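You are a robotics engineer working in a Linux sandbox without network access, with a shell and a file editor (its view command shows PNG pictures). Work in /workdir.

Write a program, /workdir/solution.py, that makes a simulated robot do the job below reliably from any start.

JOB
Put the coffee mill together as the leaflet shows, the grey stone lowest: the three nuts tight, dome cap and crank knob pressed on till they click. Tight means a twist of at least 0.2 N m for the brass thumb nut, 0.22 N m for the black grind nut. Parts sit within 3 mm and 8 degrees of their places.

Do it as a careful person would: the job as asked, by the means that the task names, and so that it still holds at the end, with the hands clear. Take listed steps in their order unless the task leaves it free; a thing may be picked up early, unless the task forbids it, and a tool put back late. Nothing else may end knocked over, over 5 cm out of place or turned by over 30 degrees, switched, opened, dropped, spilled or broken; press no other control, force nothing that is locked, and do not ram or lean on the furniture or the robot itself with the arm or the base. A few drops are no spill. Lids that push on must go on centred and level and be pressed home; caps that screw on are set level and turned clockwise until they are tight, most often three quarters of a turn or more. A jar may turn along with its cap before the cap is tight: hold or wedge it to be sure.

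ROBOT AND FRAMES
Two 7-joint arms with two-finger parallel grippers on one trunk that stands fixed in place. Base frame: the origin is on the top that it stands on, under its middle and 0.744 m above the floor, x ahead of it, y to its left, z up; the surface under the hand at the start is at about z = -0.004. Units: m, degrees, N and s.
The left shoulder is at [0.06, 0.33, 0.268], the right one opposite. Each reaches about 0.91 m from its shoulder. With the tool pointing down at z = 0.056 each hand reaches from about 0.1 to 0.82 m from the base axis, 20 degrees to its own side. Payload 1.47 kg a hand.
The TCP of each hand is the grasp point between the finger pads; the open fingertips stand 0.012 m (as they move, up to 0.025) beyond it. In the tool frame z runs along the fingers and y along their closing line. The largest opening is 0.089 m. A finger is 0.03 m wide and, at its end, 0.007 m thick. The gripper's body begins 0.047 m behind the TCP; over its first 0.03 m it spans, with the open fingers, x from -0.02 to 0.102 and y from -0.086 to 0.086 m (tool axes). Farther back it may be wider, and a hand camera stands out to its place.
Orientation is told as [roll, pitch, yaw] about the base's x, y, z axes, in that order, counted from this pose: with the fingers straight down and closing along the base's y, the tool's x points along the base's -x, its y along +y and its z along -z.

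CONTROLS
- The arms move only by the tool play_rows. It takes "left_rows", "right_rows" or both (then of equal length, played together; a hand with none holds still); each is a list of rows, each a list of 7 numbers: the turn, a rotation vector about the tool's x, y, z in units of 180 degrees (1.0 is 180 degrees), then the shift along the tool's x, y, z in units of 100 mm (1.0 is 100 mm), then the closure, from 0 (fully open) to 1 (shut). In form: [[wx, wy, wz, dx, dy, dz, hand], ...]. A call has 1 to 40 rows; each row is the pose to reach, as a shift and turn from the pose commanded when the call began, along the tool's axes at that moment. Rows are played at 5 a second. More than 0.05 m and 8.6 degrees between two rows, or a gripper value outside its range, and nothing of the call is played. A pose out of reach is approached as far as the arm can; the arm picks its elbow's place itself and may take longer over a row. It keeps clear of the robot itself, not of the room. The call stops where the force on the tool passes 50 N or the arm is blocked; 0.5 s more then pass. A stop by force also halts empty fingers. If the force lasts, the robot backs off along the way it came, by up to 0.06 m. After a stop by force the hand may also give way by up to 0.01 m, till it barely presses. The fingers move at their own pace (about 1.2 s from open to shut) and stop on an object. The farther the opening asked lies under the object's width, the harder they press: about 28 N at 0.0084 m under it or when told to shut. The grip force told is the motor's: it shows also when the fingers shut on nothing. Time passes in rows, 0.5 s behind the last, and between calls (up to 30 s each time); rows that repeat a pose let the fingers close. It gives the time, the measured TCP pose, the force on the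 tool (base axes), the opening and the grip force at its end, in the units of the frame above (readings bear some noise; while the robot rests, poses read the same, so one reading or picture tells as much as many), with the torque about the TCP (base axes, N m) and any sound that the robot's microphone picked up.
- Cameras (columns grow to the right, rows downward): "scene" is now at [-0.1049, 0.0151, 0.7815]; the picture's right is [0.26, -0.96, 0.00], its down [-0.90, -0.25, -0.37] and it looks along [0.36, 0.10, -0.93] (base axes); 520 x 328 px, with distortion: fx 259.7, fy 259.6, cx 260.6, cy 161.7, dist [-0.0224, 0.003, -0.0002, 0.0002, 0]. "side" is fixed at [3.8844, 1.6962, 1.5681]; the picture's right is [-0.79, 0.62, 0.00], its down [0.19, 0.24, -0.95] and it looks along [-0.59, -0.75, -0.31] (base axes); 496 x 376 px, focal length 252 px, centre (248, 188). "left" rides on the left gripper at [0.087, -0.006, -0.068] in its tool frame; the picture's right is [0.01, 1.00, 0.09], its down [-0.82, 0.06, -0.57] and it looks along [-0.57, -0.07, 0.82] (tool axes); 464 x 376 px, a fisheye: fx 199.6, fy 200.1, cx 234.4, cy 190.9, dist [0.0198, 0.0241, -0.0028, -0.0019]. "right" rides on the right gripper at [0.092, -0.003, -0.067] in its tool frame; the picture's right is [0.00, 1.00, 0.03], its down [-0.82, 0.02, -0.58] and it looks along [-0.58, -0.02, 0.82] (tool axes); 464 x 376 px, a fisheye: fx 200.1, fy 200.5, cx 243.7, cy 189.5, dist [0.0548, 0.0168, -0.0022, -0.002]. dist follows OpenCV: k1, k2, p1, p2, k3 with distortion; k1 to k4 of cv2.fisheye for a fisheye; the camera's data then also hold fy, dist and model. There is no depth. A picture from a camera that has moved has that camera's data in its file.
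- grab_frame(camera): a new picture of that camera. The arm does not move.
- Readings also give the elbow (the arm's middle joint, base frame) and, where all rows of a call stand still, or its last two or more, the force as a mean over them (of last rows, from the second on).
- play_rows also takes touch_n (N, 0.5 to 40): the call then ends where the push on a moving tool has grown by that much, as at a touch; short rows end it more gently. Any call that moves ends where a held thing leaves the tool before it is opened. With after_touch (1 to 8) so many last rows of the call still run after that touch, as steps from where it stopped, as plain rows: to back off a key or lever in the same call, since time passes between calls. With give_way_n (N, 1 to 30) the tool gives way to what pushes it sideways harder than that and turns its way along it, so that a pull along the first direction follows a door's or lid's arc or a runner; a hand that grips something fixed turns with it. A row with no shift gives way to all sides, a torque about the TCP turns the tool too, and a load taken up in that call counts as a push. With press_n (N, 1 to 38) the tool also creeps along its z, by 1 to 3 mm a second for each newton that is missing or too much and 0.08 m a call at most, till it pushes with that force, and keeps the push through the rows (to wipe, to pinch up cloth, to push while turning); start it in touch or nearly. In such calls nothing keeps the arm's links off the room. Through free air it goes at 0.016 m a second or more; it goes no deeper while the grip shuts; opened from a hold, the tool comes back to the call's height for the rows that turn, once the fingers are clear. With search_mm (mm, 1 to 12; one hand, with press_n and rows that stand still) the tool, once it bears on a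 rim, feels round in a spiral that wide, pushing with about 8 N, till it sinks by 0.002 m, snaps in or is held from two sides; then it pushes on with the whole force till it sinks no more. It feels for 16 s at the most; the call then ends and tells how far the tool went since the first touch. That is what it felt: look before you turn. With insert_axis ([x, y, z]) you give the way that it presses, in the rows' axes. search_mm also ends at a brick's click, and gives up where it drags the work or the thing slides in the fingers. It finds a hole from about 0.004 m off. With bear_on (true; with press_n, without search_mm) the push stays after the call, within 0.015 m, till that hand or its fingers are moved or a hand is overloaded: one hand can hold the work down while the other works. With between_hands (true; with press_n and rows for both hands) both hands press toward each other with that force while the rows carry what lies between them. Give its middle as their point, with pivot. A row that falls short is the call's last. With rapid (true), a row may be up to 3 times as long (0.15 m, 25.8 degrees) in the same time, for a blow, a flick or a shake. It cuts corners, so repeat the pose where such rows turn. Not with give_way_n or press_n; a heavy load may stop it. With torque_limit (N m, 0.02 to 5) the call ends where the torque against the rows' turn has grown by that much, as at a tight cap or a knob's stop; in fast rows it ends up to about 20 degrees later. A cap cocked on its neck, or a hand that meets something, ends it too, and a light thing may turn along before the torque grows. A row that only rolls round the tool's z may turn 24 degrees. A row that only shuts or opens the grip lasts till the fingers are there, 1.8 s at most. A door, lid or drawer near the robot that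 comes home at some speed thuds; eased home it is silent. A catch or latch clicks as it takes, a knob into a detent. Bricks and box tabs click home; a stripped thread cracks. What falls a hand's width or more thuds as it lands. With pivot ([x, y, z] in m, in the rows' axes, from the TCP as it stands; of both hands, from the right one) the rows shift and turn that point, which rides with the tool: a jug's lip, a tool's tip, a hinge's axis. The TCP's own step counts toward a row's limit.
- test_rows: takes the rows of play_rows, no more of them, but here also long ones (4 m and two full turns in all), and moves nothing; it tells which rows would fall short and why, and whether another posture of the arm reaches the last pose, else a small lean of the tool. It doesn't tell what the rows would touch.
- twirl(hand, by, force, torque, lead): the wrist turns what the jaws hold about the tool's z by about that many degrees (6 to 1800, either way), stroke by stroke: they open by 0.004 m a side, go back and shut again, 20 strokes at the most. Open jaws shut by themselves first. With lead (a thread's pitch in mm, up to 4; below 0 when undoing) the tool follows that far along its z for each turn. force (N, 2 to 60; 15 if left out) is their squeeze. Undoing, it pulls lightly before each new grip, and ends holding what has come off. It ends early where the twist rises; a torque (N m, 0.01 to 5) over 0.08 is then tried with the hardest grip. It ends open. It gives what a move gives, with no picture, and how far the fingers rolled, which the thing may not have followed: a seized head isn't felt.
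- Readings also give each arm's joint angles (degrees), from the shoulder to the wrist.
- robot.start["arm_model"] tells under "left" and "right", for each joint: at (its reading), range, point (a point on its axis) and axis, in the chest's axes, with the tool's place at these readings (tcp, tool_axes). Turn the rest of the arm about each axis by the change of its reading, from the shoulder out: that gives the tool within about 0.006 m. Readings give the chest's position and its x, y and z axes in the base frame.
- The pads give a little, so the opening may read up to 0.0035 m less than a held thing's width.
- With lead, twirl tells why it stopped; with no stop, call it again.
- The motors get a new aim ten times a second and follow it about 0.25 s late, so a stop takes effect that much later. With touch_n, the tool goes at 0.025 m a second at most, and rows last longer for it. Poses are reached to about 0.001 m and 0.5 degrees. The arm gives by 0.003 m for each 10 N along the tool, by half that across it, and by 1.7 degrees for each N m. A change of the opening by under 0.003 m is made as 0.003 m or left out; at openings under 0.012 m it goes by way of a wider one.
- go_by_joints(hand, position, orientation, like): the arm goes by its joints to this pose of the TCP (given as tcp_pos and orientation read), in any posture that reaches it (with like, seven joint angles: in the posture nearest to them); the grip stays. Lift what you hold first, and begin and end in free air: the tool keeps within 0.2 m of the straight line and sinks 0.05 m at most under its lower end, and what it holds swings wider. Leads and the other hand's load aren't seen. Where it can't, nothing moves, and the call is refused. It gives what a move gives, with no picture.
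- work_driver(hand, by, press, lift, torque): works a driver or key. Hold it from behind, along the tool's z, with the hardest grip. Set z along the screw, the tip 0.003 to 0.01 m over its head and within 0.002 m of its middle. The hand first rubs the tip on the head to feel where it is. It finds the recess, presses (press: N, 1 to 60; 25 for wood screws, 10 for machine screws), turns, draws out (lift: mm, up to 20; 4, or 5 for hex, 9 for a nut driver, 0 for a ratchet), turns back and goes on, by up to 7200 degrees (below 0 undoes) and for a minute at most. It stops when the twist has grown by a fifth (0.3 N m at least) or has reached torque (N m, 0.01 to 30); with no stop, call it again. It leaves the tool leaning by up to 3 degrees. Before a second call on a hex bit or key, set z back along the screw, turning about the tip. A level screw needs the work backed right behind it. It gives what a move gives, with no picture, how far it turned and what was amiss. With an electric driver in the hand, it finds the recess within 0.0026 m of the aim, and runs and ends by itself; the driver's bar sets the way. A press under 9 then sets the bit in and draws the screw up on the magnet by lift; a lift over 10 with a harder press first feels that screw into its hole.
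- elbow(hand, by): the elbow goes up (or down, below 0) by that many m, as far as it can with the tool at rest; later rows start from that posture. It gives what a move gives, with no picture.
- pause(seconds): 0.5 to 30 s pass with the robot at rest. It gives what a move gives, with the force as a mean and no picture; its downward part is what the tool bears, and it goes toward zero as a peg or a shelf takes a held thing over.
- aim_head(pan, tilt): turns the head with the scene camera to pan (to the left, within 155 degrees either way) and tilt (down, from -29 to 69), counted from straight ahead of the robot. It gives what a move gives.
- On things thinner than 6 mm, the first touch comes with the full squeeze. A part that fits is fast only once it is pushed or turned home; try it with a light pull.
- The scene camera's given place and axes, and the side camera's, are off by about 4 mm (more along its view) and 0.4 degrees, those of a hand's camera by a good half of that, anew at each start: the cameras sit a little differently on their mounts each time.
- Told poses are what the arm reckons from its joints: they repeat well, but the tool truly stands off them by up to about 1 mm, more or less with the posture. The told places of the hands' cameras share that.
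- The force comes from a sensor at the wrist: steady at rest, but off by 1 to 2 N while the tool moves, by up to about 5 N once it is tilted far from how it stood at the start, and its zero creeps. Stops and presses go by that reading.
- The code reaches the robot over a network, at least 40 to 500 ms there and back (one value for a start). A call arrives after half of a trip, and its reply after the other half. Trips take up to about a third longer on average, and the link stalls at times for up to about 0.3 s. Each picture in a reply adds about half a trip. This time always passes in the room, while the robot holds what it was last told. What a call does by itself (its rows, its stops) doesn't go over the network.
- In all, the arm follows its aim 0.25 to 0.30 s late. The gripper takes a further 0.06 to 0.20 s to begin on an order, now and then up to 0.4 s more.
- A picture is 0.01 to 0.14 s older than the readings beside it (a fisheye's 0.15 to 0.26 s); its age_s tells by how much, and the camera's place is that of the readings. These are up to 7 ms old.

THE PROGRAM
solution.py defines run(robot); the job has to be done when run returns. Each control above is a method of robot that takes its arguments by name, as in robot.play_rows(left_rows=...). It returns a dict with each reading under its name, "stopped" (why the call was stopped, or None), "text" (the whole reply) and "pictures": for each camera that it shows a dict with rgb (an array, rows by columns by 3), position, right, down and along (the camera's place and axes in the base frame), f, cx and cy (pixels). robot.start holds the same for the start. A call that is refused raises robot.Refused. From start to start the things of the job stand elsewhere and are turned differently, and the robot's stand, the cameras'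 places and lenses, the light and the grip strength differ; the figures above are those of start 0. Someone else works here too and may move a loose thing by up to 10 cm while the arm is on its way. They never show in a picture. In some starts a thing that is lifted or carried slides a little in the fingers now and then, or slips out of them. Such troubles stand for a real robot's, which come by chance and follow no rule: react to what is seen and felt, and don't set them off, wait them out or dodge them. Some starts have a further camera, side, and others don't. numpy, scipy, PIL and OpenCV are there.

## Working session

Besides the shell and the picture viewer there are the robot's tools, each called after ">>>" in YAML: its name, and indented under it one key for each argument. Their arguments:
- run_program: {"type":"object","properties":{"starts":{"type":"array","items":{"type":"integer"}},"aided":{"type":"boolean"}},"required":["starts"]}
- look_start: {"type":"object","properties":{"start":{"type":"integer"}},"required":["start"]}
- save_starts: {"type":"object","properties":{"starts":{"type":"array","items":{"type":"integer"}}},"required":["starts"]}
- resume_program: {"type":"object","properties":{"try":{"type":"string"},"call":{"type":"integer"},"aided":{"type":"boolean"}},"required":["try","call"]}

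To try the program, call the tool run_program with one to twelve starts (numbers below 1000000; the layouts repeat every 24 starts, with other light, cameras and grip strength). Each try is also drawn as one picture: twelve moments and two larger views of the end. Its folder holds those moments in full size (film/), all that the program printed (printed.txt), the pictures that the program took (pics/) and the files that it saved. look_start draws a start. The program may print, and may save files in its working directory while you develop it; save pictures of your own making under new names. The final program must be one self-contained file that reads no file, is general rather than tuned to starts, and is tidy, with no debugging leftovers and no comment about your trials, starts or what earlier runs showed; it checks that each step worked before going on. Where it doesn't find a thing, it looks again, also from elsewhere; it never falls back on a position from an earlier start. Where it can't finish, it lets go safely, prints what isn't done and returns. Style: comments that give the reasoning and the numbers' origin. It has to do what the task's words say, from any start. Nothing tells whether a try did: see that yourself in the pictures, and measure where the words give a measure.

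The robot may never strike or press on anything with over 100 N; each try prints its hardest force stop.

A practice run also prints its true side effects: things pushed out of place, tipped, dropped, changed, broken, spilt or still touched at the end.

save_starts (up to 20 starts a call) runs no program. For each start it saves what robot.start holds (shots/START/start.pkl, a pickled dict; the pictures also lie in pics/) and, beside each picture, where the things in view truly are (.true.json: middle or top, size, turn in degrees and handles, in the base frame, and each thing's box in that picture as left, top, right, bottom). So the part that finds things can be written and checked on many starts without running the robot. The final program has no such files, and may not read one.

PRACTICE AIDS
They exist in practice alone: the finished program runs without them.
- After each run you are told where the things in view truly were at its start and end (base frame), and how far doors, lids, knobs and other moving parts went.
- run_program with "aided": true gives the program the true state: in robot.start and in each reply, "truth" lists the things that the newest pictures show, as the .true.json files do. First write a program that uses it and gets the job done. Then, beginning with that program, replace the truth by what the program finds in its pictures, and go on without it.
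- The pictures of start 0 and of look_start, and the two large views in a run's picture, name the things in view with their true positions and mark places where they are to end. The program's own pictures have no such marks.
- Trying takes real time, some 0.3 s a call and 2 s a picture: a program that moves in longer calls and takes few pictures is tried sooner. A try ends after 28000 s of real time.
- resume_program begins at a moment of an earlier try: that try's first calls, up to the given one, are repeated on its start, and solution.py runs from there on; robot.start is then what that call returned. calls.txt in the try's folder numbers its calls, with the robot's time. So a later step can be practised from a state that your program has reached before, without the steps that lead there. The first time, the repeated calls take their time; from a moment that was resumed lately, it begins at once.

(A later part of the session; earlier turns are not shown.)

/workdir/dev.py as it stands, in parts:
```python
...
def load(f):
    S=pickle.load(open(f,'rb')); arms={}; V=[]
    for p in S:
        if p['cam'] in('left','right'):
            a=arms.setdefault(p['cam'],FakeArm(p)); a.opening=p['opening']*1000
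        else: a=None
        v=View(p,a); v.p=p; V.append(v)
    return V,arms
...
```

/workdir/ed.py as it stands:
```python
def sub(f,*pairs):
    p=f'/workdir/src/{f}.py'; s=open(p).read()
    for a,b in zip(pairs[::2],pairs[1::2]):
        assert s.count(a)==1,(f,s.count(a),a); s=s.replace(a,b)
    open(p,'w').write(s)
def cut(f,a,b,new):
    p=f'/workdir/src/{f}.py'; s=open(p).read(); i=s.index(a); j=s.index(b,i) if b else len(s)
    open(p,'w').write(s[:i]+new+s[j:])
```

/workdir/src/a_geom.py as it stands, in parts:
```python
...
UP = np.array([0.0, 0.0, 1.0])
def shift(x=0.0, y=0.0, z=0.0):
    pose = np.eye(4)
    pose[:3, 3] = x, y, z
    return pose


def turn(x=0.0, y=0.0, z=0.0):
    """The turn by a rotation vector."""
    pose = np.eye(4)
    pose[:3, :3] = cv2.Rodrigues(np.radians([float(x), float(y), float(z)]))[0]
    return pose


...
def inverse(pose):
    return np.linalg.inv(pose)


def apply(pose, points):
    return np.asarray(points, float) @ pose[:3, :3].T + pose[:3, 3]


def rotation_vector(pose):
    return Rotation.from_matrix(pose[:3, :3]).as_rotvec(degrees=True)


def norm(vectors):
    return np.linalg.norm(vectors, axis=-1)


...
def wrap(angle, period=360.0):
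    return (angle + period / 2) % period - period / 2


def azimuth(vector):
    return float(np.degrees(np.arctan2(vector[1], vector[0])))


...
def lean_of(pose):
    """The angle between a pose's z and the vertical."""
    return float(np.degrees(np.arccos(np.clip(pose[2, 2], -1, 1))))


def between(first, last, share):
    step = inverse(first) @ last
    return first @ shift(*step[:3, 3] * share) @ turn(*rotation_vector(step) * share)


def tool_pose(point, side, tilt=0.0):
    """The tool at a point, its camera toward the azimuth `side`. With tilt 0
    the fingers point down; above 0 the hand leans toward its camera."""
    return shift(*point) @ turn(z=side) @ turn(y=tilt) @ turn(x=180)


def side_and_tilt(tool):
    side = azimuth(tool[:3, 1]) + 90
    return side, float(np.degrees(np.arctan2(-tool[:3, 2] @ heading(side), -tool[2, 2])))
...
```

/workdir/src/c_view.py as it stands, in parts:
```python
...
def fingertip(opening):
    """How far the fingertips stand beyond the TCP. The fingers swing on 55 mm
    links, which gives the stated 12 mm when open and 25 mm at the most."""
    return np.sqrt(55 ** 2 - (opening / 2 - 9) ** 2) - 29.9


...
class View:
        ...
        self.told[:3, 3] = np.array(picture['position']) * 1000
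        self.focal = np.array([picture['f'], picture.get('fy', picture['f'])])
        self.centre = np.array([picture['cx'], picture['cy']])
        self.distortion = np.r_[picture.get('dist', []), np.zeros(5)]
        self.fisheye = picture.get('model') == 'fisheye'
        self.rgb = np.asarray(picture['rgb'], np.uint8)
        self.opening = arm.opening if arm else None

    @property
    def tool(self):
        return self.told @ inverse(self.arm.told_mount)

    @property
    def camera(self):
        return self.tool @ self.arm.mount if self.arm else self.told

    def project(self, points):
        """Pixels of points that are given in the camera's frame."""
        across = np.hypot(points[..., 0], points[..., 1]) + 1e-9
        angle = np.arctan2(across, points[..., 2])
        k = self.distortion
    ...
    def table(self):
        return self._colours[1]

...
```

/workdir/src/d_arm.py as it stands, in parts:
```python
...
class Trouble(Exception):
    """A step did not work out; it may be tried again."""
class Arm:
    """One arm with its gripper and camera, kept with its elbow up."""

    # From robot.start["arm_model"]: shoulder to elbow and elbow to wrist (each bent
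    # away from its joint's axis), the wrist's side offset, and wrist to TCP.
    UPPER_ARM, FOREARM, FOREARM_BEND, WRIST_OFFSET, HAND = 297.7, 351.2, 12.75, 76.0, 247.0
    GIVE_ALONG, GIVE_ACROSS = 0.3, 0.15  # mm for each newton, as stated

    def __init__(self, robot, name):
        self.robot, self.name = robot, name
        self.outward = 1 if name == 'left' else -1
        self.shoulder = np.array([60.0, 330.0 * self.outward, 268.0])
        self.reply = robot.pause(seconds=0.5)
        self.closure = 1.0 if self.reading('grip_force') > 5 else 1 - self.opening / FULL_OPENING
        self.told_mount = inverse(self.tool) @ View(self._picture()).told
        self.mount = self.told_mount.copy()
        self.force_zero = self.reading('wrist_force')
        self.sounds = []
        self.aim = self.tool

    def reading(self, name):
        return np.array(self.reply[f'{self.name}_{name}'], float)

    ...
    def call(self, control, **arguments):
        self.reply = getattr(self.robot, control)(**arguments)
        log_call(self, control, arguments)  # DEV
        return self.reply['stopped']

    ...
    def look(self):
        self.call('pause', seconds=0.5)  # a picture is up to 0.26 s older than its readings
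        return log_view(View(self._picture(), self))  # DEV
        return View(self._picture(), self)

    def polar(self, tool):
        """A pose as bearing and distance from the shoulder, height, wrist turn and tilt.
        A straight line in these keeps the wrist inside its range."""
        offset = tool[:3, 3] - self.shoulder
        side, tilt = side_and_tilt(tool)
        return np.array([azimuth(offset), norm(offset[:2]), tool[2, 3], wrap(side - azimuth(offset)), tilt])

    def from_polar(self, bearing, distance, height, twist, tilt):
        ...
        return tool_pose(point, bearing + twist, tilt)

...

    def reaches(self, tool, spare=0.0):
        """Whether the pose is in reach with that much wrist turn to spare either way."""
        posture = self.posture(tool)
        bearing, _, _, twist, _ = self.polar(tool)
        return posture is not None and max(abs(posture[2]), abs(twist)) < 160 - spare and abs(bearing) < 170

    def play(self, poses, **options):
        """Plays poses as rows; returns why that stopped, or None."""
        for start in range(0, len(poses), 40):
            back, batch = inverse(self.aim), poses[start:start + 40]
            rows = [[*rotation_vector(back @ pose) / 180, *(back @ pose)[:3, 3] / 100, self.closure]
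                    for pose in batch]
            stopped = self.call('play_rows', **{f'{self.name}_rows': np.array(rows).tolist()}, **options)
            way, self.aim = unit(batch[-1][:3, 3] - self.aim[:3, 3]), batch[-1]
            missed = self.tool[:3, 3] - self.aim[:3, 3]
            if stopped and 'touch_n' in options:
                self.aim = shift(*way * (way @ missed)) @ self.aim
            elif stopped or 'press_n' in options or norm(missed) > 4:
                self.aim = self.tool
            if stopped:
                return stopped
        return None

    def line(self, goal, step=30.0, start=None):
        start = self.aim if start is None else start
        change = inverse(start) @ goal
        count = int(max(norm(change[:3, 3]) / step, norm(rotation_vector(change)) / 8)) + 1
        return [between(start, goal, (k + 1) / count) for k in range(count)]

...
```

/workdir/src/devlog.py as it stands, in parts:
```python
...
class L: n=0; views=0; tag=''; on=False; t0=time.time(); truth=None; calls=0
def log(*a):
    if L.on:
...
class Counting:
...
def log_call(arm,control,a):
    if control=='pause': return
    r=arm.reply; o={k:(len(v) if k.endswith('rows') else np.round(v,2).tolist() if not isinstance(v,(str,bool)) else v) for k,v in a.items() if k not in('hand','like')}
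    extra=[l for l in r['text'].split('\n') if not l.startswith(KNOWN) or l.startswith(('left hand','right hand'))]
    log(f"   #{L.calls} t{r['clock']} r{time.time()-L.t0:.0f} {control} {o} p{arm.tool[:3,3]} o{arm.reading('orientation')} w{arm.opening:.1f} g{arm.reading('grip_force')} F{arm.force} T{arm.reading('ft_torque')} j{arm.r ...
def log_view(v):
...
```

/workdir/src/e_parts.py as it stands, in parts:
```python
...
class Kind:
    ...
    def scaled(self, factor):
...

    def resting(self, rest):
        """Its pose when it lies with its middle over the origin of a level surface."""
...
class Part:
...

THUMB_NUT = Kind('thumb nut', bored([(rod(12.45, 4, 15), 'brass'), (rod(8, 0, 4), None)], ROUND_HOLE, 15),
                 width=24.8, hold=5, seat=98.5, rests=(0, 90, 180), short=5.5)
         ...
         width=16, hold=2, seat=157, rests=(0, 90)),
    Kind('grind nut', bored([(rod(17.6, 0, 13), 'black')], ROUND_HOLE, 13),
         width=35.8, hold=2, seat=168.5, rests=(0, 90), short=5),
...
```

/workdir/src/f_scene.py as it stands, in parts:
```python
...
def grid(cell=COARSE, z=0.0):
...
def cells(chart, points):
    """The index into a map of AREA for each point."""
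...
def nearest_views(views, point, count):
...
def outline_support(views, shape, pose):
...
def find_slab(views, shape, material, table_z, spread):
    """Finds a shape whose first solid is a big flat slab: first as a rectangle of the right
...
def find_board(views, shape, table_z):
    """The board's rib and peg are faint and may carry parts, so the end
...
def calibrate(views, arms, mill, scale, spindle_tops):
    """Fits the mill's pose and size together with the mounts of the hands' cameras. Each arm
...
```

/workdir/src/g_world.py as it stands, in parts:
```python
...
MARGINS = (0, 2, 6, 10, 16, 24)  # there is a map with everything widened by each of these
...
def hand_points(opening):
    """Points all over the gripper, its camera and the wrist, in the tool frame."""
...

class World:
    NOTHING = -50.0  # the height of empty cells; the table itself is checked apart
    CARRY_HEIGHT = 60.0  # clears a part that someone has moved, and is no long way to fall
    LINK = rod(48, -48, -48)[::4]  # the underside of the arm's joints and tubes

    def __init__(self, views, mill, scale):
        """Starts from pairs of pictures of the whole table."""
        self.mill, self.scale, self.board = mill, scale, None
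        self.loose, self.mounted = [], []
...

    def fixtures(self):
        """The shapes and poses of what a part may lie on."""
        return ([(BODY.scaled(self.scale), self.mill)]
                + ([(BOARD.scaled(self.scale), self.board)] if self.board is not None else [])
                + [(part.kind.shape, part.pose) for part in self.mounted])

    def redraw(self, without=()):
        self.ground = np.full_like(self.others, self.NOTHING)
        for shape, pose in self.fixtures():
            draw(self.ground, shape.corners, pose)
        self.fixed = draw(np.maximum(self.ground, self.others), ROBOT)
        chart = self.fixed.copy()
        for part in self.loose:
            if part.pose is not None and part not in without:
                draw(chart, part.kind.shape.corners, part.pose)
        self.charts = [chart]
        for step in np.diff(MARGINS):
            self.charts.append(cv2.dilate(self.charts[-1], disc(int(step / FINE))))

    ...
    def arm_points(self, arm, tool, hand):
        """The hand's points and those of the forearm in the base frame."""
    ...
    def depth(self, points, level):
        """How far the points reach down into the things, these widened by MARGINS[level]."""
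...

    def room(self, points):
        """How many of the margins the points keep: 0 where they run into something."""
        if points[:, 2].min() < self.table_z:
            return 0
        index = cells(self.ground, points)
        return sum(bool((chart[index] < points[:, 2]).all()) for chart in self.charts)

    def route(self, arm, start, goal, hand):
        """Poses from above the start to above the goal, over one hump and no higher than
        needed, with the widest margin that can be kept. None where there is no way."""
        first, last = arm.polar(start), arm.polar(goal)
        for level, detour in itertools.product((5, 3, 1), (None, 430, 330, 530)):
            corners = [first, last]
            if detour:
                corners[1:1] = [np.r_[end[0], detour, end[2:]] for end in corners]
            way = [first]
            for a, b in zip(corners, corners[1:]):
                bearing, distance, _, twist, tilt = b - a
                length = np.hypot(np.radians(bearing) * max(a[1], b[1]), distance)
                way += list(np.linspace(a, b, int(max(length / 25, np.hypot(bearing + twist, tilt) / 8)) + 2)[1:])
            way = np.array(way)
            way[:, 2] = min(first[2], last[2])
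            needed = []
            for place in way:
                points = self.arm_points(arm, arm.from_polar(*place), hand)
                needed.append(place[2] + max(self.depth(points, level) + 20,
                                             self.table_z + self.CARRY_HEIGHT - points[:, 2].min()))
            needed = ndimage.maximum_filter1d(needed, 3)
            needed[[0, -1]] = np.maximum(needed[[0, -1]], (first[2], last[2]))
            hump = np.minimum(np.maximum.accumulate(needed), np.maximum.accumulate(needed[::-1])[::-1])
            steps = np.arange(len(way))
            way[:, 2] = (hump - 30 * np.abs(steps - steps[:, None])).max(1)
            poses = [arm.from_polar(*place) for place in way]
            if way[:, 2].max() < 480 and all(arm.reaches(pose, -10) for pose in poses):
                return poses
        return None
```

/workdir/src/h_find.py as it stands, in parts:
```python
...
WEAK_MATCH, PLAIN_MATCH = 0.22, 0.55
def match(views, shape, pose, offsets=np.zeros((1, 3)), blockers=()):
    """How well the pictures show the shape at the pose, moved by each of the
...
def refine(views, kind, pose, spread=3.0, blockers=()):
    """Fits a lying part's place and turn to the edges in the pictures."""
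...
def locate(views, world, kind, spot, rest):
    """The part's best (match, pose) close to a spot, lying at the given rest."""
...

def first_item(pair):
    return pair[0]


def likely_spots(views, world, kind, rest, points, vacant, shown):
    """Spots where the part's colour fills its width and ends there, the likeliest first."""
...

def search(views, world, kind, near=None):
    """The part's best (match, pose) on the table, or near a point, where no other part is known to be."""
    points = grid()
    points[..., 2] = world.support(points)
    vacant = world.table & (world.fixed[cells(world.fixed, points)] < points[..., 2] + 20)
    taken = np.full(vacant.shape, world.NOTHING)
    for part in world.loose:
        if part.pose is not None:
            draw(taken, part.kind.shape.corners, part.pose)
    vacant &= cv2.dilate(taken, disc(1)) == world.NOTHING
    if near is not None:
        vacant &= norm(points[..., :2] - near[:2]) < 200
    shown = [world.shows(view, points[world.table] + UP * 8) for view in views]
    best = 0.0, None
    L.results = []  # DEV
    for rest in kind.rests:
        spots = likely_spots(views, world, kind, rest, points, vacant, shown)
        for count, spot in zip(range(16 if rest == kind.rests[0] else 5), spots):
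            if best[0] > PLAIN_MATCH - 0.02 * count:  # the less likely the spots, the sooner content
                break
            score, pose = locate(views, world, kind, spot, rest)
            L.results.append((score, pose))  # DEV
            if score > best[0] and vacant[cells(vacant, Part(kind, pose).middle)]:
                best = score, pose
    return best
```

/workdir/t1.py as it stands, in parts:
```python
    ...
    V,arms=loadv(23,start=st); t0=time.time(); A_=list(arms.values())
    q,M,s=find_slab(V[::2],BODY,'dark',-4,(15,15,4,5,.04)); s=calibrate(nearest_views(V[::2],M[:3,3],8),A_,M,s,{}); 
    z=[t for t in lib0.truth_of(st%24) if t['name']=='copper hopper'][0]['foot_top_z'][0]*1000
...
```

```bash
cd /workdir && python - <<'E'
from ed import *
sub('d_arm',"    GIVE_ALONG, GIVE_ACROSS = 0.3, 0.15  # mm for each newton, as stated\n","",
'''        self.force_zero = self.reading('wrist_force')
        self.sounds = []
        self.aim = self.tool
''','''        self.mill = None  # the mill's pose as this arm reckons it
        self.aim = self.tool  # the commanded pose, from which rows count
''','''    @property
    def force(self):
        return self.reading('wrist_force') - self.force_zero
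''','''    @property
    def twist(self):
        """The torque that the tool puts on a thing, clockwise seen from above."""
        return float(self.reading('ft_torque')[2])
''','''    def reaches(self, tool, spare=0.0):
        """Whether the pose is in reach with that much wrist turn to spare either way."""
        posture = self.posture(tool)
        bearing, _, _, twist, _ = self.polar(tool)
        return posture is not None and max(abs(posture[2]), abs(twist)) < 160 - spare and abs(bearing) < 170
''','''    def reaches(self, tool, wrist_range=160):
        """The last joint turns by 175 degrees either way; some of that is kept in hand."""
        posture = self.posture(tool)
        bearing, _, _, twist, _ = self.polar(tool)
        return posture is not None and max(abs(posture[2]), abs(twist)) < wrist_range and abs(bearing) < 170

    def _rows(self, poses):
        steps = [inverse(self.aim) @ pose for pose in poses]
        rows = [[*rotation_vector(step) / 180, *step[:3, 3] / 100, self.closure] for step in steps]
        return {f'{self.name}_rows': np.array(rows).tolist()}

    def allows(self, poses):
        """Whether the robot, which also keeps clear of itself, would go along the poses."""
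        poses = poses[::-1][::len(poses) // 30 + 1][::-1]
        try:
            text = self.robot.test_rows(**self._rows(poses))['text']  # DEV
            if 'every row is in reach' not in text: log('   test', self.name, self.polar(poses[-1]), len(poses), text[:200].replace('\\n', ' '))  # DEV
            return 'every row is in reach' in text  # DEV
            return 'every row is in reach' in self.robot.test_rows(**self._rows(poses))['text']
        except self.robot.Refused:
            return False
''','''            back, batch = inverse(self.aim), poses[start:start + 40]
            rows = [[*rotation_vector(back @ pose) / 180, *(back @ pose)[:3, 3] / 100, self.closure]
                    for pose in batch]
            stopped = self.call('play_rows', **{f'{self.name}_rows': np.array(rows).tolist()}, **options)
''','''            batch = poses[start:start + 40]
            stopped = self.call('play_rows', **self._rows(batch), **options)
''',"            if stopped and 'touch_n' in options:\n","            if stopped and \"row's line\" in stopped:\n",
'''            elif stopped or 'press_n' in options or norm(missed) > 4:
                self.aim = self.tool
''','''            elif stopped or 'press_n' in options:
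                self.aim = self.tool
            elif norm(missed) > 4 + 0.3 * options.get('touch_n', 10):  # the arm gives 0.3 mm to the newton
                self.aim, stopped = self.tool, 'the arm fell short'
''')
cut('d_arm','    def line(',None,'''    def line(self, goal, step=25.0):
        change = inverse(self.aim) @ goal
        count = int(max(norm(change[:3, 3]) / step, norm(rotation_vector(change)) / 8)) + 1
        return [between(self.aim, goal, (k + 1) / count) for k in range(count)]

    def move(self, poses):
        """Plays poses through free air."""
        stopped = self.play(poses)
        if stopped:
            raise Trouble(stopped)

    def rise(self, by, step=25.0):
        self.move(self.line(shift(z=by) @ self.aim, step))

    def feel(self, goal, force=4, step=5.0):
        """Goes toward the goal until it touches something; returns how far it stayed short."""
        self.play(self.line(goal, step), touch_n=force)
        return norm((goal - self.aim)[:3, 3])

    def grip(self, opening, wait=True):
        self.closure = float(np.clip(1 - opening / FULL_OPENING, 0, 1))
        if wait:
            self.play([self.aim])

    def _by_joints(self, goal, like):
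        angles = Rotation.from_matrix((goal @ turn(y=180))[:3, :3]).as_euler('xyz', degrees=True)
        try:
            stopped = self.call('go_by_joints', hand=self.name, position=(goal[:3, 3] / 1000).tolist(),
                                orientation=angles.tolist(), like=[float(angle) for angle in like])
        except self.robot.Refused:
            log('REFUSED go_by_joints')  # DEV
            return False
        self.aim = self.tool if stopped else goal
        return not stopped

    def true_up(self):
        """Rows are relative, and stops leave the robot's commanded pose a little off
        the one kept here. A move by the joints is absolute and makes them one again."""
        self._by_joints(self.aim, self.reading('joint angles'))

    def unfold(self, goal):
        """Goes by the joints into the posture with the elbow straight above the arm's line."""
        bearing, _, _, twist, _ = self.polar(goal)
        return self._by_joints(goal, [-bearing * self.outward, -10, 0, 110, 0, 80, twist * self.outward])
''')
sub('devlog',"F{arm.force}","F{arm.reading('wrist_force')}")
E
cat > src/i_plan.py <<'E'
from h_find import *  # DEV

# ----------------------------------------------------------------------------
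# Choosing how to take a part and where to take it
# ----------------------------------------------------------------------------

HOVER = 55.0  # the hand looks at a part from this far above its grasp
DRAWER_OUT, DRAWER_IN = 86.0, 32.0  # from home: where it is lowered, and where the fingers have to let go


@dataclass(eq=False)
class Grasp:
    arm: Arm
    hold: np.ndarray  # the tool's pose in the part's frame
    opening: float  # on the way down to the part
    cost: float


@dataclass
class Plan:
    part: Part
    grasp: Grasp
    goal: np.ndarray  # the part's pose afterwards, in the mill's frame
    mounts: bool  # or is it only set down on the table?


def holding_pose(part, side, tilt, height):
    """The tool's pose with the fingertips' edge across the part's axis at that height on it."""
    kind = part.kind
    # The drawer is taken near its front, so that it can go half way in.
    anchor = apply(part.pose, [0, -kind.width / 2 * (kind.name == 'drawer'), height])
    # Tilted, a corner of the 30 mm wide fingers is lowest; it has to keep 1.5 mm off the ground.
    drop = anchor[2] - apply(part.pose, kind.shape.points)[:, 2].min() - 1.5
    aside = np.sign(tilt) * np.clip(15 - drop / max(np.sin(np.radians(abs(tilt))), 0.01), 0, 13)
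    return (tool_pose(anchor, azimuth(part.pose[:3, 1]) - 90 + side, tilt)
            @ shift(-aside, 0, -fingertip(kind.width)))


def laden_hand(kind, hold):
    return np.r_[hand_points(round(kind.width)), apply(inverse(hold), kind.shape.edge[::2])]


class Planner:
    # What it costs to come closer to something than each of MARGINS.
    CRAMP = np.array([0, 0, 5, 2, 0.8, 0.4])
    SHIFT_TILTS = (0, 15, -15, 25, -25, 35, -35, -45, -55)  # beyond 35 the camera meets the table

    def __init__(self, world, arms, approachable):
        self.world, self.arms, self.approachable = world, arms, approachable
        self.strains = {}

    def strain(self, arm, tool, width, opening, least=2):
        """How awkward it is to grip or let go at the pose; infinite where the arm does
        not get there from above or keeps less than the least margin from other things."""
        key = arm, (tool.round(2) + 0.0).tobytes(), round(opening), least
        if key not in self.strains:
            self.strains[key] = np.inf
            if arm.reaches(tool) and arm.reaches(shift(z=HOVER) @ tool):
                hand = np.r_[hand_points(round(opening)), hand_points(round(width))]
                hits = self.world.hits(self.world.arm_points(arm, tool, hand))
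                _, distance, _, twist, _ = arm.polar(tool)
                if not hits[MARGINS.index(least)]:
                    self.strains[key] = (self.CRAMP @ ((hits > 0) + hits / 100)
                                         + (twist / 160) ** 4 + ((distance - 450) / 250) ** 2)
        return self.strains[key]

    def redraw(self, without):
        self.world.redraw(without)
        self.strains = {}

    def grasps(self, part, tilts, least):
        """The ways to take a part as it lies, the easiest first."""
        kind, found = part.kind, []
        lying = 45 < lean_of(part.pose) < 135
        for arm, side, tilt in itertools.product(self.arms, (0, 180) if lying else kind.sides, tilts):
            height = max(kind.hold, min(0.55 * kind.height, 10)) if tilt else kind.hold
            if lean_of(part.pose) >= 135:
                height = kind.height / 2
            # Fingertips can only reach below a part that lies on the board's rib.
            for height, spare in itertools.product({height, max(height, 0.3)}, (20, 10)):
                tool = holding_pose(part, side, tilt, height)
                opening = kind.width + spare
                cost = self.strain(arm, tool, kind.width, opening, least)
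                if cost < np.inf and kind.shape.distance(
                        apply(inverse(part.pose) @ tool, hand_points(round(opening))[::2])).min() > 2:
                    cost += (2 * (spare < 20) + 4 * (kind.hold < 0 < height) + abs(tilt - tilts[0]) / 20
                             + norm(rotation_vector(inverse(arm.aim) @ tool)) / 150)
                    found.append(Grasp(arm, inverse(part.pose) @ tool, opening, cost))
        return sorted(found, key=lambda grasp: grasp.cost)

    def options(self, part, grasps, goals, mounts):
        """The plans that join one of the grasps with one of the goals, the easiest first."""
        width, found = part.kind.width, []
        for grasp, goal in itertools.product(grasps, goals):
            # Set down with tilted fingers, a part may have to fall the last 3 mm.
            tool = shift(z=0 if mounts else 3) @ self.world.mill @ goal @ grasp.hold
            if -60 < side_and_tilt(tool)[1] < 40:
                cost = grasp.cost + self.strain(grasp.arm, tool, width, width + 10, 2 if mounts else 10)
                found.append((cost, Plan(part, grasp, goal, mounts)))
        return [plan for cost, plan in sorted(found, key=first_item) if cost < np.inf]

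    def first_workable(self, plans, refused):
        """The first plan that the robot agrees to; `refused` gathers the tool poses that it does not."""
        for plan in plans:
            grasp, goal = plan.grasp, self.world.mill @ plan.goal
            ends = ((plan.part.pose @ grasp.hold, hand_points(round(grasp.opening))),
                    (goal @ grasp.hold, laden_hand(plan.part.kind, grasp.hold)))
            if len(refused) < 60 and not any(arm is grasp.arm and np.allclose(tool, other, atol=0.05)
                                             for tool, _ in ends for arm, other in refused):
                barred = next((tool for tool, hand in ends if not self.approachable(grasp.arm, tool, hand)), None)
                if barred is None:
                    return plan
                refused.append((grasp.arm, barred))
        return None

    def to_seat(self, part, seats, least):
        if lean_of(part.pose) > 45:
            return None
        return self.first_workable(self.options(part, self.grasps(part, part.kind.tilts, least), seats, True), [])

    def free_spots(self, part):
        """Places on the table with room all round, near the mill and handy for both arms."""
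        world = self.world
        points = grid(z=world.table_z)
        free = world.table & (world.charts[0][cells(world.ground, points)] < world.table_z)
        x, y, _ = np.moveaxis(apply(inverse(world.mill), points), -1, 0)
        if not world.mounted:  # the drawer and the fingers beside it still need their lane
            free &= (np.abs(x) > 70) | (y > 0) | (y < -180)
        score = (np.minimum(ndimage.distance_transform_edt(free) * COARSE, 130)
                 - 0.1 * np.hypot(x, y) - 0.05 * norm(points - part.middle))
        for arm in self.arms:
            score -= 0.25 * np.maximum(np.abs(norm((points - arm.shoulder)[..., :2]) - 460) - 140, 0)
        for _ in range(8):
            spot = points[np.unravel_index(score.argmax(), score.shape)]
            score[norm(points - spot) < 90] = -np.inf
            yield spot

    def to_table(self, part, seats, least):
        """Sets the part down, upright or a quarter turn nearer to it; if seats
        are given, then so that it can be taken to one of them from there."""
        world, kind = self.world, part.kind
        rest = sorted(kind.rests)[1] if lean_of(part.pose) > 135 else 0
        grasps, refused = self.grasps(part, self.SHIFT_TILTS, least), []
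        for spot in self.free_spots(part):
            poses = [shift(*spot) @ turn(z=yaw) @ kind.resting(rest) for yaw in range(0, 360, 15)]
            goals = [inverse(world.mill) @ pose for pose in poses
                     if world.depth(apply(pose, kind.shape.edge), MARGINS.index(16)) < 0]
            for _ in range(6 if kind.period > 90 else 1):
                plan = self.first_workable(self.options(part, grasps, goals, False), refused)
                if plan is None:
                    break
                if rest or not seats or self.to_seat(Part(kind, world.mill @ plan.goal), seats, 6):
                    return plan
                goals = [goal for goal in goals if goal[:3, 0] @ plan.goal[:3, 0] < 0.8]
        return None

    def make_room(self, part, seats, least):
        """Moves another part that lies where the hand has to go."""
        self.redraw(self.world.loose)
        plan = self.to_seat(part, seats, least) or self.to_table(part, seats, least)
        if plan is None:
            return None
        hand = np.r_[hand_points(round(plan.grasp.opening)), laden_hand(part.kind, plan.grasp.hold)]
        swept = np.vstack([apply(pose @ plan.grasp.hold, hand) for pose in (part.pose, self.world.mill @ plan.goal)])
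        for other in self.world.loose:
            if (other is not part and other.pose is not None
                    and other.kind.shape.distance(apply(inverse(other.pose), swept)).min() < 12):
                plan = self.out_of_the_way(other)
                if plan:
                    return plan
        return None

    def out_of_the_way(self, part):
        self.redraw([part])
        return self.to_table(part, (), 6) or self.to_table(part, (), 2)

    def next_move(self, part, seats):
        """The next move that brings the part nearer to one of its seats, or None."""
        for least in (6, 2):
            self.redraw([part])
            for way in (self.to_seat, self.to_table, self.make_room):
                plan = way(part, seats, least)
                if plan:
                    return plan
        return None
E
cat > src/j_job.py <<'E'
from i_plan import *  # DEV

# ----------------------------------------------------------------------------
# The job
# ----------------------------------------------------------------------------


class Moved(Trouble):
    """A part is not where the plan took it to be."""


class Job:
    TIGHT = 0.32  # N m: the 0.2 and 0.22 asked for, and half as much again
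    LEAST_TIGHT = 0.25  # N m: still enough where the fingers slip on the nut before that

    def __init__(self, robot):
        self.robot = robot
        self.arms = [Arm(robot, name) for name in ('left', 'right')]
        self.world = self.planner = None
        self.active = None  # the arm that is not parked

    # Getting about

    def swing(self, arm, *place):
        """Goes straight in polar terms. Only for heights above the leaflet, which is the tallest thing."""
        arm.move([arm.from_polar(*step) for step in polar_line(arm.polar(arm.aim), np.array(place, float), 40)])

    def park(self):
        arm, self.active = self.active, None
        if arm:
            place = 70 * arm.outward, 420, 420, 0, 0
            if self.world:
                self.travel(arm, arm.from_polar(*place), hand_points(round(arm.opening)))
            else:
                self.swing(arm, *place)

    def use(self, arm):
        """Only one arm is over the table at a time."""
        if arm is not self.active:
            self.park()
            self.active = arm

    def approachable(self, arm, tool, hand):
        way = self.world.route(arm, arm.aim, tool, hand)
        if way:
            self.use(arm)
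        return bool(way) and arm.allows(way + [tool])

    def travel(self, arm, goal, hand):
        way = self.world.route(arm, arm.aim, goal, hand)
        if way is None:
            raise Trouble('there is no clear way')
        for leg in (way[:1], way[1:], [goal]):  # separate calls, so that no corner is cut
            if not np.allclose(leg[-1], arm.aim, atol=0.01):
                arm.move(arm.line(leg[0]) + leg[1:])

    def go(self, arm, goal, opening):
        """Takes the empty hand to the goal, with the fingers that far open."""
        self.use(arm)
        hand = np.r_[hand_points(round(arm.opening)), hand_points(round(opening))]
        arm.grip(opening, wait=False)
        self.travel(arm, goal, hand)
        if abs(arm.opening - opening) > 3:
            arm.grip(opening)
        arm.true_up()

    def easiest(self, choices, opening, least=10):
        """Of (arm, tool pose) choices, those that the empty hand can go to, the easiest first."""
        costs = [(self.planner.strain(arm, tool, opening, opening, least) + 2 * (arm is not self.active)
                  + norm(rotation_vector(inverse(arm.aim) @ tool)) / 150, (arm, tool)) for arm, tool in choices]
        for cost, (arm, tool) in sorted(costs, key=first_item):
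            if cost < np.inf and self.approachable(arm, tool, hand_points(round(opening))):
                yield arm, tool

    def reach_for(self, point, opening, above, arms=None):
        """Brings an upright hand over the point; returns the arm and the pose with the fingertips on the point."""
        self.planner.redraw(())
        tools = [tool_pose(point + UP * (fingertip(opening) + above), side) for side in range(0, 360, 30)]
        for arm, tool in self.easiest(itertools.product(arms or self.arms, tools), opening, 6):
            self.go(arm, tool, opening)
            return arm, shift(z=-above) @ tool
        raise Trouble('it is out of reach')

    # Looking

    def get_ready(self):
        for arm in self.arms:
            arm.play(arm.line(shift(z=max(0, 400 - arm.aim[2, 3])) @ arm.aim))
        for arm in sorted(self.arms, key=lambda arm: -arm.aim[1, 3] * arm.outward):
            self.use(arm)
            bearing = max(arm.polar(arm.aim)[0] * arm.outward, -10)
            if not any(arm.unfold(arm.from_polar((bearing + more) * arm.outward, 400, 420, 0, 0)) for more in (0, 25, 50)):
                raise Trouble('an arm cannot raise its elbow')
        self.park()

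    def survey(self, steps=(0,)):
        """Pictures of the whole table, from two arcs about each shoulder, over the top of the leaflet."""
        views = []
        for arm in self.arms:
            self.park()
            self.use(arm)
            arm.grip(FULL_OPENING, wait=False)
            for bearing, distance in [(b, 500) for b in (42, 14, -14, -42)] + [(b, 250) for b in (-65, -20, 30, 85)]:
                for step in steps:
                    self.swing(arm, bearing * arm.outward, distance + step, 340, 0, -25)
                    views.append(arm.look())
        return views

    def look_at(self, point, height, count):
        """Pictures of a point from different sides, the hand about that high above it."""
        self.planner.redraw(())
        choices = [(arm, tool_pose(point, side, tilt) @ shift(z=-height - more)) for arm in self.arms
                   for side in range(0, 360, 30) for tilt, more in ((0, 0), (-25, 70))]
        views = []
        for _ in range(count):
            for arm, tool in self.easiest(choices, FULL_OPENING):
                self.go(arm, tool, FULL_OPENING)
                views.append(arm.look())
                choices = [choice for choice in choices if choice[1][:3, 1] @ tool[:3, 1] < 0.1]
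                break
        return views

    def measure_mill(self, survey):
        """Calibrates each hand's camera on the mill, from all round it and by touching the spindle."""
        world, spindle_tops = self.world, {}
        views = [view for arm in self.arms
                 for view in nearest_views([view for view in survey if view.arm is arm], world.mill[:3, 3], 3)]
        tip = apply(world.mill, UP * SPINDLE_TOP * world.scale)
        for arm in reversed(self.arms):
            bearing = azimuth(tip - arm.shoulder)
            for twist, tilt in ((-135, 0), (-45, -30), (45, 0), (135, -30), (135, 20), (-45, 20)):
                choices = [(arm, tool_pose(tip + UP * 35, bearing + twist + more, tilt)) for more in (0, -20, 20)]
                for _, tool in self.easiest(choices, FULL_OPENING):
                    self.go(arm, tool, FULL_OPENING)
                    views.append(arm.look())
                    break
            try:
                _, tool = self.reach_for(tip, 0, 20, [arm])
            except Trouble:
                continue  # this arm will not work at the mill
            if arm.feel(shift(z=-15) @ tool, 3, 3) > 0.5:
                spindle_tops[arm] = arm.tool[2, 3] - fingertip(0)
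            arm.rise(25)
        world.scale = calibrate(views, self.arms, world.mill, world.scale, spindle_tops)
        world.mill = between(*(arm.mill for arm in self.arms), 0.5)

    def take_stock(self):
        L.tag = 'survey'  # DEV
        for steps in ((0, 40), (60, 100)):
            pairs = self.survey(steps)
            support, mill, scale = find_slab(pairs[::2], BODY, 'dark', -4.0, (15, 15, 4, 5, 0.04))
            if support > 0.3:
                break
        else:
            raise Trouble('the mill was not found')
        world = self.world = World(pairs, mill, scale)
        self.planner, views = Planner(world, self.arms, self.approachable), pairs[::2]
        L.tag = 'calibrate'  # DEV
        self.measure_mill(views)
        world.board = find_board(views, BOARD.scaled(world.scale), world.table_z)
        world.loose = [Part(kind.scaled(world.scale)) for kind in KINDS]
        world.redraw()
        # Big parts first, and plain ones before doubtful ones: each one found rules out its place.
        by_size = sorted(world.loose, key=lambda part: -np.prod(np.ptp(part.kind.shape.points, axis=0)[:2]))
        for part in by_size:
            score, pose = search(views, world, part.kind)
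            part.pose = pose if score > PLAIN_MATCH else None
            log_part('seen', Part(part.kind, pose), score)  # DEV
        for part in by_size:
            if part.pose is None:
                self.confirm(part, views)
        log_state(self)  # DEV

    def confirm(self, part, views, near=None):
        """Finds the part in the pictures and makes sure of it from close by."""
        L.tag = 'confirm ' + part.kind.name  # DEV
        wrong = []
        while part.pose is None and len(wrong) < 3:
            score, pose = search(views, self.world, part.kind, near, wrong)
            log_part('guess', Part(part.kind, pose), score)  # DEV
            if score < WEAK_MATCH * 0.7:
                break
            wrong.append(Part(part.kind, pose))
            part.pose = pose
            self.recognise(part, self.look_at(part.middle, 100, 2))
        return part.pose is not None

    def recognise(self, part, views, rests=None):
        """Updates the part's pose from close pictures, or forgets it if the part is not there."""
        score, pose = max((locate(views, self.world, part.kind, part.middle, rest)
                           for rest in rests or part.kind.rests), key=first_item)
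        log_part('close', Part(part.kind, pose), score)  # DEV
        part.pose = pose if score > WEAK_MATCH else None

    def find(self, part):
        """Looks for a part where it was last, and then all over the table."""
        L.tag = 'find ' + part.kind.name  # DEV
        if part.last_seen is not None:
            spot = np.r_[part.last_seen[:2], self.world.table_z]
            if self.confirm(part, self.look_at(spot, 230, 3), spot):
                return
        views = self.survey((np.random.default_rng(int(self.arms[0].reply['clock'])).uniform(0, 80),))
        self.world.redraw()
        if not self.confirm(part, views):
            raise Trouble('it was not found')

    # Taking parts and setting them down

    def pick(self, part, grasp):
        """Takes the part up; returns the tool's pose in the part's frame."""
        arm, kind, planned = grasp.arm, part.kind, part.pose
        L.tag = 'pick ' + kind.name  # DEV
        self.world.redraw()
        self.go(arm, shift(z=HOVER) @ planned @ grasp.hold, grasp.opening)
        part.last_seen = part.middle
        views = [arm.look()]
        self.recognise(part, views, [round(lean_of(planned))])
        if part.pose is None:
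            raise Moved('it is no longer there')
        # Of the turns that look alike, take the one that the plan was made for.
        turned = azimuth(part.pose[:3, 1]) - azimuth(planned[:3, 1])
        error = wrap(turned, 360 if 45 < lean_of(planned) < 135 else kind.period or 1e-6)
        part.pose = part.pose @ turn(*(error - turned) * part.pose[2, :3])
        if norm(part.middle - part.last_seen) > 5 or abs(error) > 8:
            raise Moved('it lies otherwise')
        tool = part.pose @ grasp.hold
        arm.move(arm.line(shift(z=HOVER - 5) @ tool))
        if arm.feel(tool, 5) > 3:
            raise Trouble('the hand met something on its way down')
        views.append(arm.look())
        part.pose = refine(views, kind, part.pose, 1.0)
        log_part('final', part, match(views[1:], kind.shape, part.pose)[0])  # DEV
        if match(views[1:], kind.shape, part.pose)[0] < WEAK_MATCH / 2:
            raise Moved('it is not between the fingers')
        arm.grip(0)
        held = inverse(arm.tool) @ part.pose
        if len(kind.sides) <= 4 and kind.name != 'crank' or 45 < lean_of(planned) < 135:
            held[:3, :3] = grasp.hold[:3, :3].T  # flat faces are squared up by the fingers
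        held[1, 3] = 0  # and every part is centred
        self.load = part, inverse(held)
        part.pose = None
        self.check_load(arm)
        log_held(self, arm, 'gripped')  # DEV
        arm.rise(30, 10)
        return inverse(held)

    def check_load(self, arm):
        part, _ = self.load
        if not -5 < arm.opening - part.kind.width < 3:  # the pads give by up to 3.5 mm
            raise Trouble('it is not held')

    def carry(self, arm, pose):
        """Takes the held part to the pose; returns the hold as it is on arrival."""
        part, hold = self.load
        self.world.redraw()
        self.travel(arm, pose @ hold, laden_hand(part.kind, hold))
        arm.true_up()
        self.check_load(arm)
        self.load = part, hold_seen(arm.look(), part.kind, hold)
        log_held(self, arm, 'arrived', hold)  # DEV
        return self.load[1]

    def let_go(self, arm, pose):
        part, self.load = self.load[0], None
        arm.grip(max(arm.opening, part.kind.width) + 10)
        part.pose, part.last_seen = pose, arm.tool[:3, 3]

    def set_down(self, arm, pose):
        L.tag = 'set ' + self.load[0].kind.name  # DEV
        hold = self.carry(arm, shift(z=30) @ pose)
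        arm.move(arm.line(shift(z=25) @ pose @ hold))
        arm.feel(shift(z=-8) @ pose @ hold, 3, 4)
        self.let_go(arm, pose)
        arm.rise(HOVER, 15)

    def free_hand(self):
        """After trouble: sets down what is held, if that can be done, and draws the hand back."""
        arm = self.active
        if arm is None:
            return
        if self.load and arm.opening > 5:
            part, hold = self.load
            try:
                self.check_load(arm)
                arm.feel(shift(z=HOVER) @ arm.aim, 12)
                self.planner.redraw(())
                pose = self.planner.resting_place(Part(part.kind, arm.tool @ inverse(hold)), arm, hold)
                if pose is not None:
                    return self.set_down(arm, pose)
            except Trouble:
                pass
            if self.load and arm.opening > 5:
                arm.feel(shift(z=self.world.table_z - arm.aim[2, 3]) @ arm.aim)
        if self.load:
            self.let_go(arm, None)
        elif arm.closure == 1 and arm.opening > 5:
            arm.grip(arm.opening + 10)
        arm.play(arm.line(shift(z=HOVER) @ arm.aim, 15))

    # Mounting

    def seats(self, kind):
        """The poses in the mill's frame that the part may be lowered to."""
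        scale = self.world.scale
        if kind.name == 'drawer':
            places = [shift(0, (FRONT + DRAWER_HALF - DRAWER_OUT) * scale, kind.seat + 1)]
        elif kind.name == 'thumb nut':
            taken = [apply(inverse(self.world.mill), part.middle)[0] for part in self.world.mounted]
            places = [shift(x * scale, 0, kind.seat) for x in (STUD_X, -STUD_X) if all(x * other < 900 for other in taken)]
        elif kind.name == 'knob':
            places = [turn(z=self.crank_turn()) @ shift(CRANK_PIN * scale, 0, kind.seat)]
        else:
            places = [shift(z=kind.seat)]
        start = 0 if kind.period else -azimuth((self.world.mill @ places[0])[:3, 0])
        return [place @ turn(z=start + yaw) for place in places for yaw in range(0, 360, kind.period or 15)]

    def thread_on(self, arm, seat):
        """Lowers the held part over its spindle, stud or pin, and lets go of it."""
        part, _ = self.load
        kind = part.kind
        L.tag = 'put ' + kind.name  # DEV
        clear = self.world.support(seat[:3, 3]) - seat[2, 3] + 6
        hold = self.carry(arm, shift(z=clear + 8) @ seat)
        tool = shift(z=kind.short) @ seat @ hold
        arm.move(arm.line(shift(z=clear) @ seat @ hold))
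        # The holes leave 0.6 mm all round, about as much as the cameras are off.
        # So where the part comes to bear too early, the hand feels round for the hole.
        for spiral in (3, 3, 5, 7, None):
            arm.feel(shift(z=tool[2, 3] - 3 - arm.aim[2, 3]) @ arm.aim)
            self.check_load(arm)
            if arm.tool[2, 3] - tool[2, 3] > 3.5 and spiral:
                arm.play([arm.aim] * 3, press_n=6, search_mm=spiral, insert_axis=(-arm.aim[2, :3]).tolist())
            log('gap', kind.name, spiral, (arm.tool - tool)[:3, 3])  # DEV
            if arm.tool[2, 3] - tool[2, 3] <= 3.5:
                break
        else:
            raise Trouble('it does not go down to its seat')
        log_held(self, arm, 'seated')  # DEV
        self.let_go(arm, self.world.mill @ inverse(arm.mill) @ seat)

    def slide_drawer(self, arm, entry):
        part, _ = self.load
        L.tag = 'put drawer'  # DEV
        scale, inward = self.world.scale, entry[:3, 1]
        hold = self.carry(arm, shift(z=25) @ entry)
        arm.move(arm.line(shift(z=15) @ entry @ hold))
        arm.feel(shift(z=-6) @ entry @ hold, 3, 3)
        start = shift(z=1) @ arm.aim
        arm.move([shift(z=4) @ start, start])  # a single millimetre might be left out
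        if arm.feel(shift(*inward * (DRAWER_OUT - DRAWER_IN) * scale) @ start, 8) > 15:
            arm.move(arm.line(start, 10))
            raise Trouble('it does not go into its slot')
        home = shift(*inward * DRAWER_OUT * scale - UP) @ entry
        self.let_go(arm, self.world.mill @ inverse(arm.mill) @ home)
        arm.move(arm.line(shift(*-inward * 4) @ start))

    def shut_drawer(self, part):
        """Pushes on its knob with the edge of the shut fingers."""
        arm, scale = self.active, self.world.scale
        knob = apply(arm.mill, np.array([0, FRONT + DRAWER_HALF - DRAWER_KNOB, PLATE + 12]) * scale)
        tool = tool_pose(knob, azimuth(-arm.mill[:3, 1])) @ shift(15, 0, -fingertip(0))
        arm.move(arm.line(tool @ shift(DRAWER_IN + 20)))
        arm.grip(0)
        short = arm.feel(tool @ shift(-12), 10, 4) - 12
        log('drawer short', short)  # DEV
        if short > 1.5:
            short = arm.feel(tool @ shift(-12), 35, 2) - 12
        arm.move(arm.line(arm.aim @ shift(25)))
        if short > 2.5:
            raise Trouble('it does not shut')

    def turning_room(self, part):
        """The arm with the longest free stroke about a nut: (arm, tool at its start, degrees)."""
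        self.planner.redraw([part])
        width, strokes = part.kind.width, []
        for arm in self.arms:
            point = apply(arm.mill @ inverse(self.world.mill) @ part.pose, UP * (3 + fingertip(width)))
            tools = [tool_pose(point, azimuth(point - arm.shoulder) + twist) for twist in range(150, -151, -10)]
            for free, run in itertools.groupby(tools, lambda tool: self.planner.strain(
                    arm, tool, width, width + 10) < np.inf):
                run = list(run)[1:-1]
                if free and len(run) > 3:
                    strokes.append((arm, run[0], 10 * (len(run) - 1)))
        for arm, tool, stroke in sorted(strokes, key=lambda found: -found[2] - 50 * (found[0] is self.active)):
            while stroke >= 30 and self.approachable(arm, tool, hand_points(round(width + 10))):
                if self.approachable(arm, tool @ turn(z=stroke), hand_points(round(width + 10))):
                    return arm, tool, stroke
                stroke -= 30
        raise Trouble('there is no room to turn it')

    def screw_down(self, part):
        """Runs a nut down its thread of 1 mm pitch, stroke by stroke, and pulls it tight."""
        kind = part.kind
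        L.tag = 'screw ' + kind.name  # DEV
        arm, seated, stroke = self.turning_room(part)
        self.go(arm, shift(z=30) @ seated, kind.width + 10)
        start = shift(z=kind.short) @ seated
        if arm.feel(start, 5) > 2:
            raise Trouble('the fingers do not get round it')
        angles = np.linspace(0, stroke, int(np.ceil(stroke / 20)) + 1)
        for _ in range(int(12 * 360 / stroke)):  # over twice the turns that the thread takes
            slack = arm.twist
            arm.grip(0)
            if not -5 < arm.opening - kind.width < 3:
                raise Trouble('it is not on its thread')
            sink = min(1 / 360, (start[2, 3] - seated[2, 3]) / stroke)
            if arm.play([start @ turn(z=angle) @ shift(z=sink * angle) for angle in angles[1:]], torque_limit=0.15):
                left = stroke - rotation_vector(inverse(start) @ arm.aim @ turn(z=10))[2] % 360 + 10
                if self.pull_tight(arm, slack, left + 10):
                    return arm.grip(kind.width + 10)
            arm.grip(kind.width + 10)
            start = start @ shift(z=sink * stroke)
            turned = rotation_vector(inverse(start) @ arm.aim @ turn(z=10))[2] % 360 - 10
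            arm.move([start @ turn(z=angle) for angle in np.linspace(turned, 0, int(turned / 20) + 2)[1:]])
        raise Trouble('it does not get tight')

    def pull_tight(self, arm, slack, room):
        """After a stop the arm springs back, so the last of the turn is made in small steps."""
        twists = []
        while len(twists) < min(room, 75) / 3 and max(twists, default=0) < self.TIGHT:
            arm.play([arm.aim @ turn(z=3)])
            twists.append(arm.twist - slack)
        log('twists', np.array(twists))  # DEV
        return max(twists, default=0) >= (self.LEAST_TIGHT if len(twists) >= 15 else self.TIGHT)

    def press_home(self, part):
        """A part slides in the fingers before it clicks, so the shut fingertips push on its top."""
        L.tag = 'press ' + part.kind.name  # DEV
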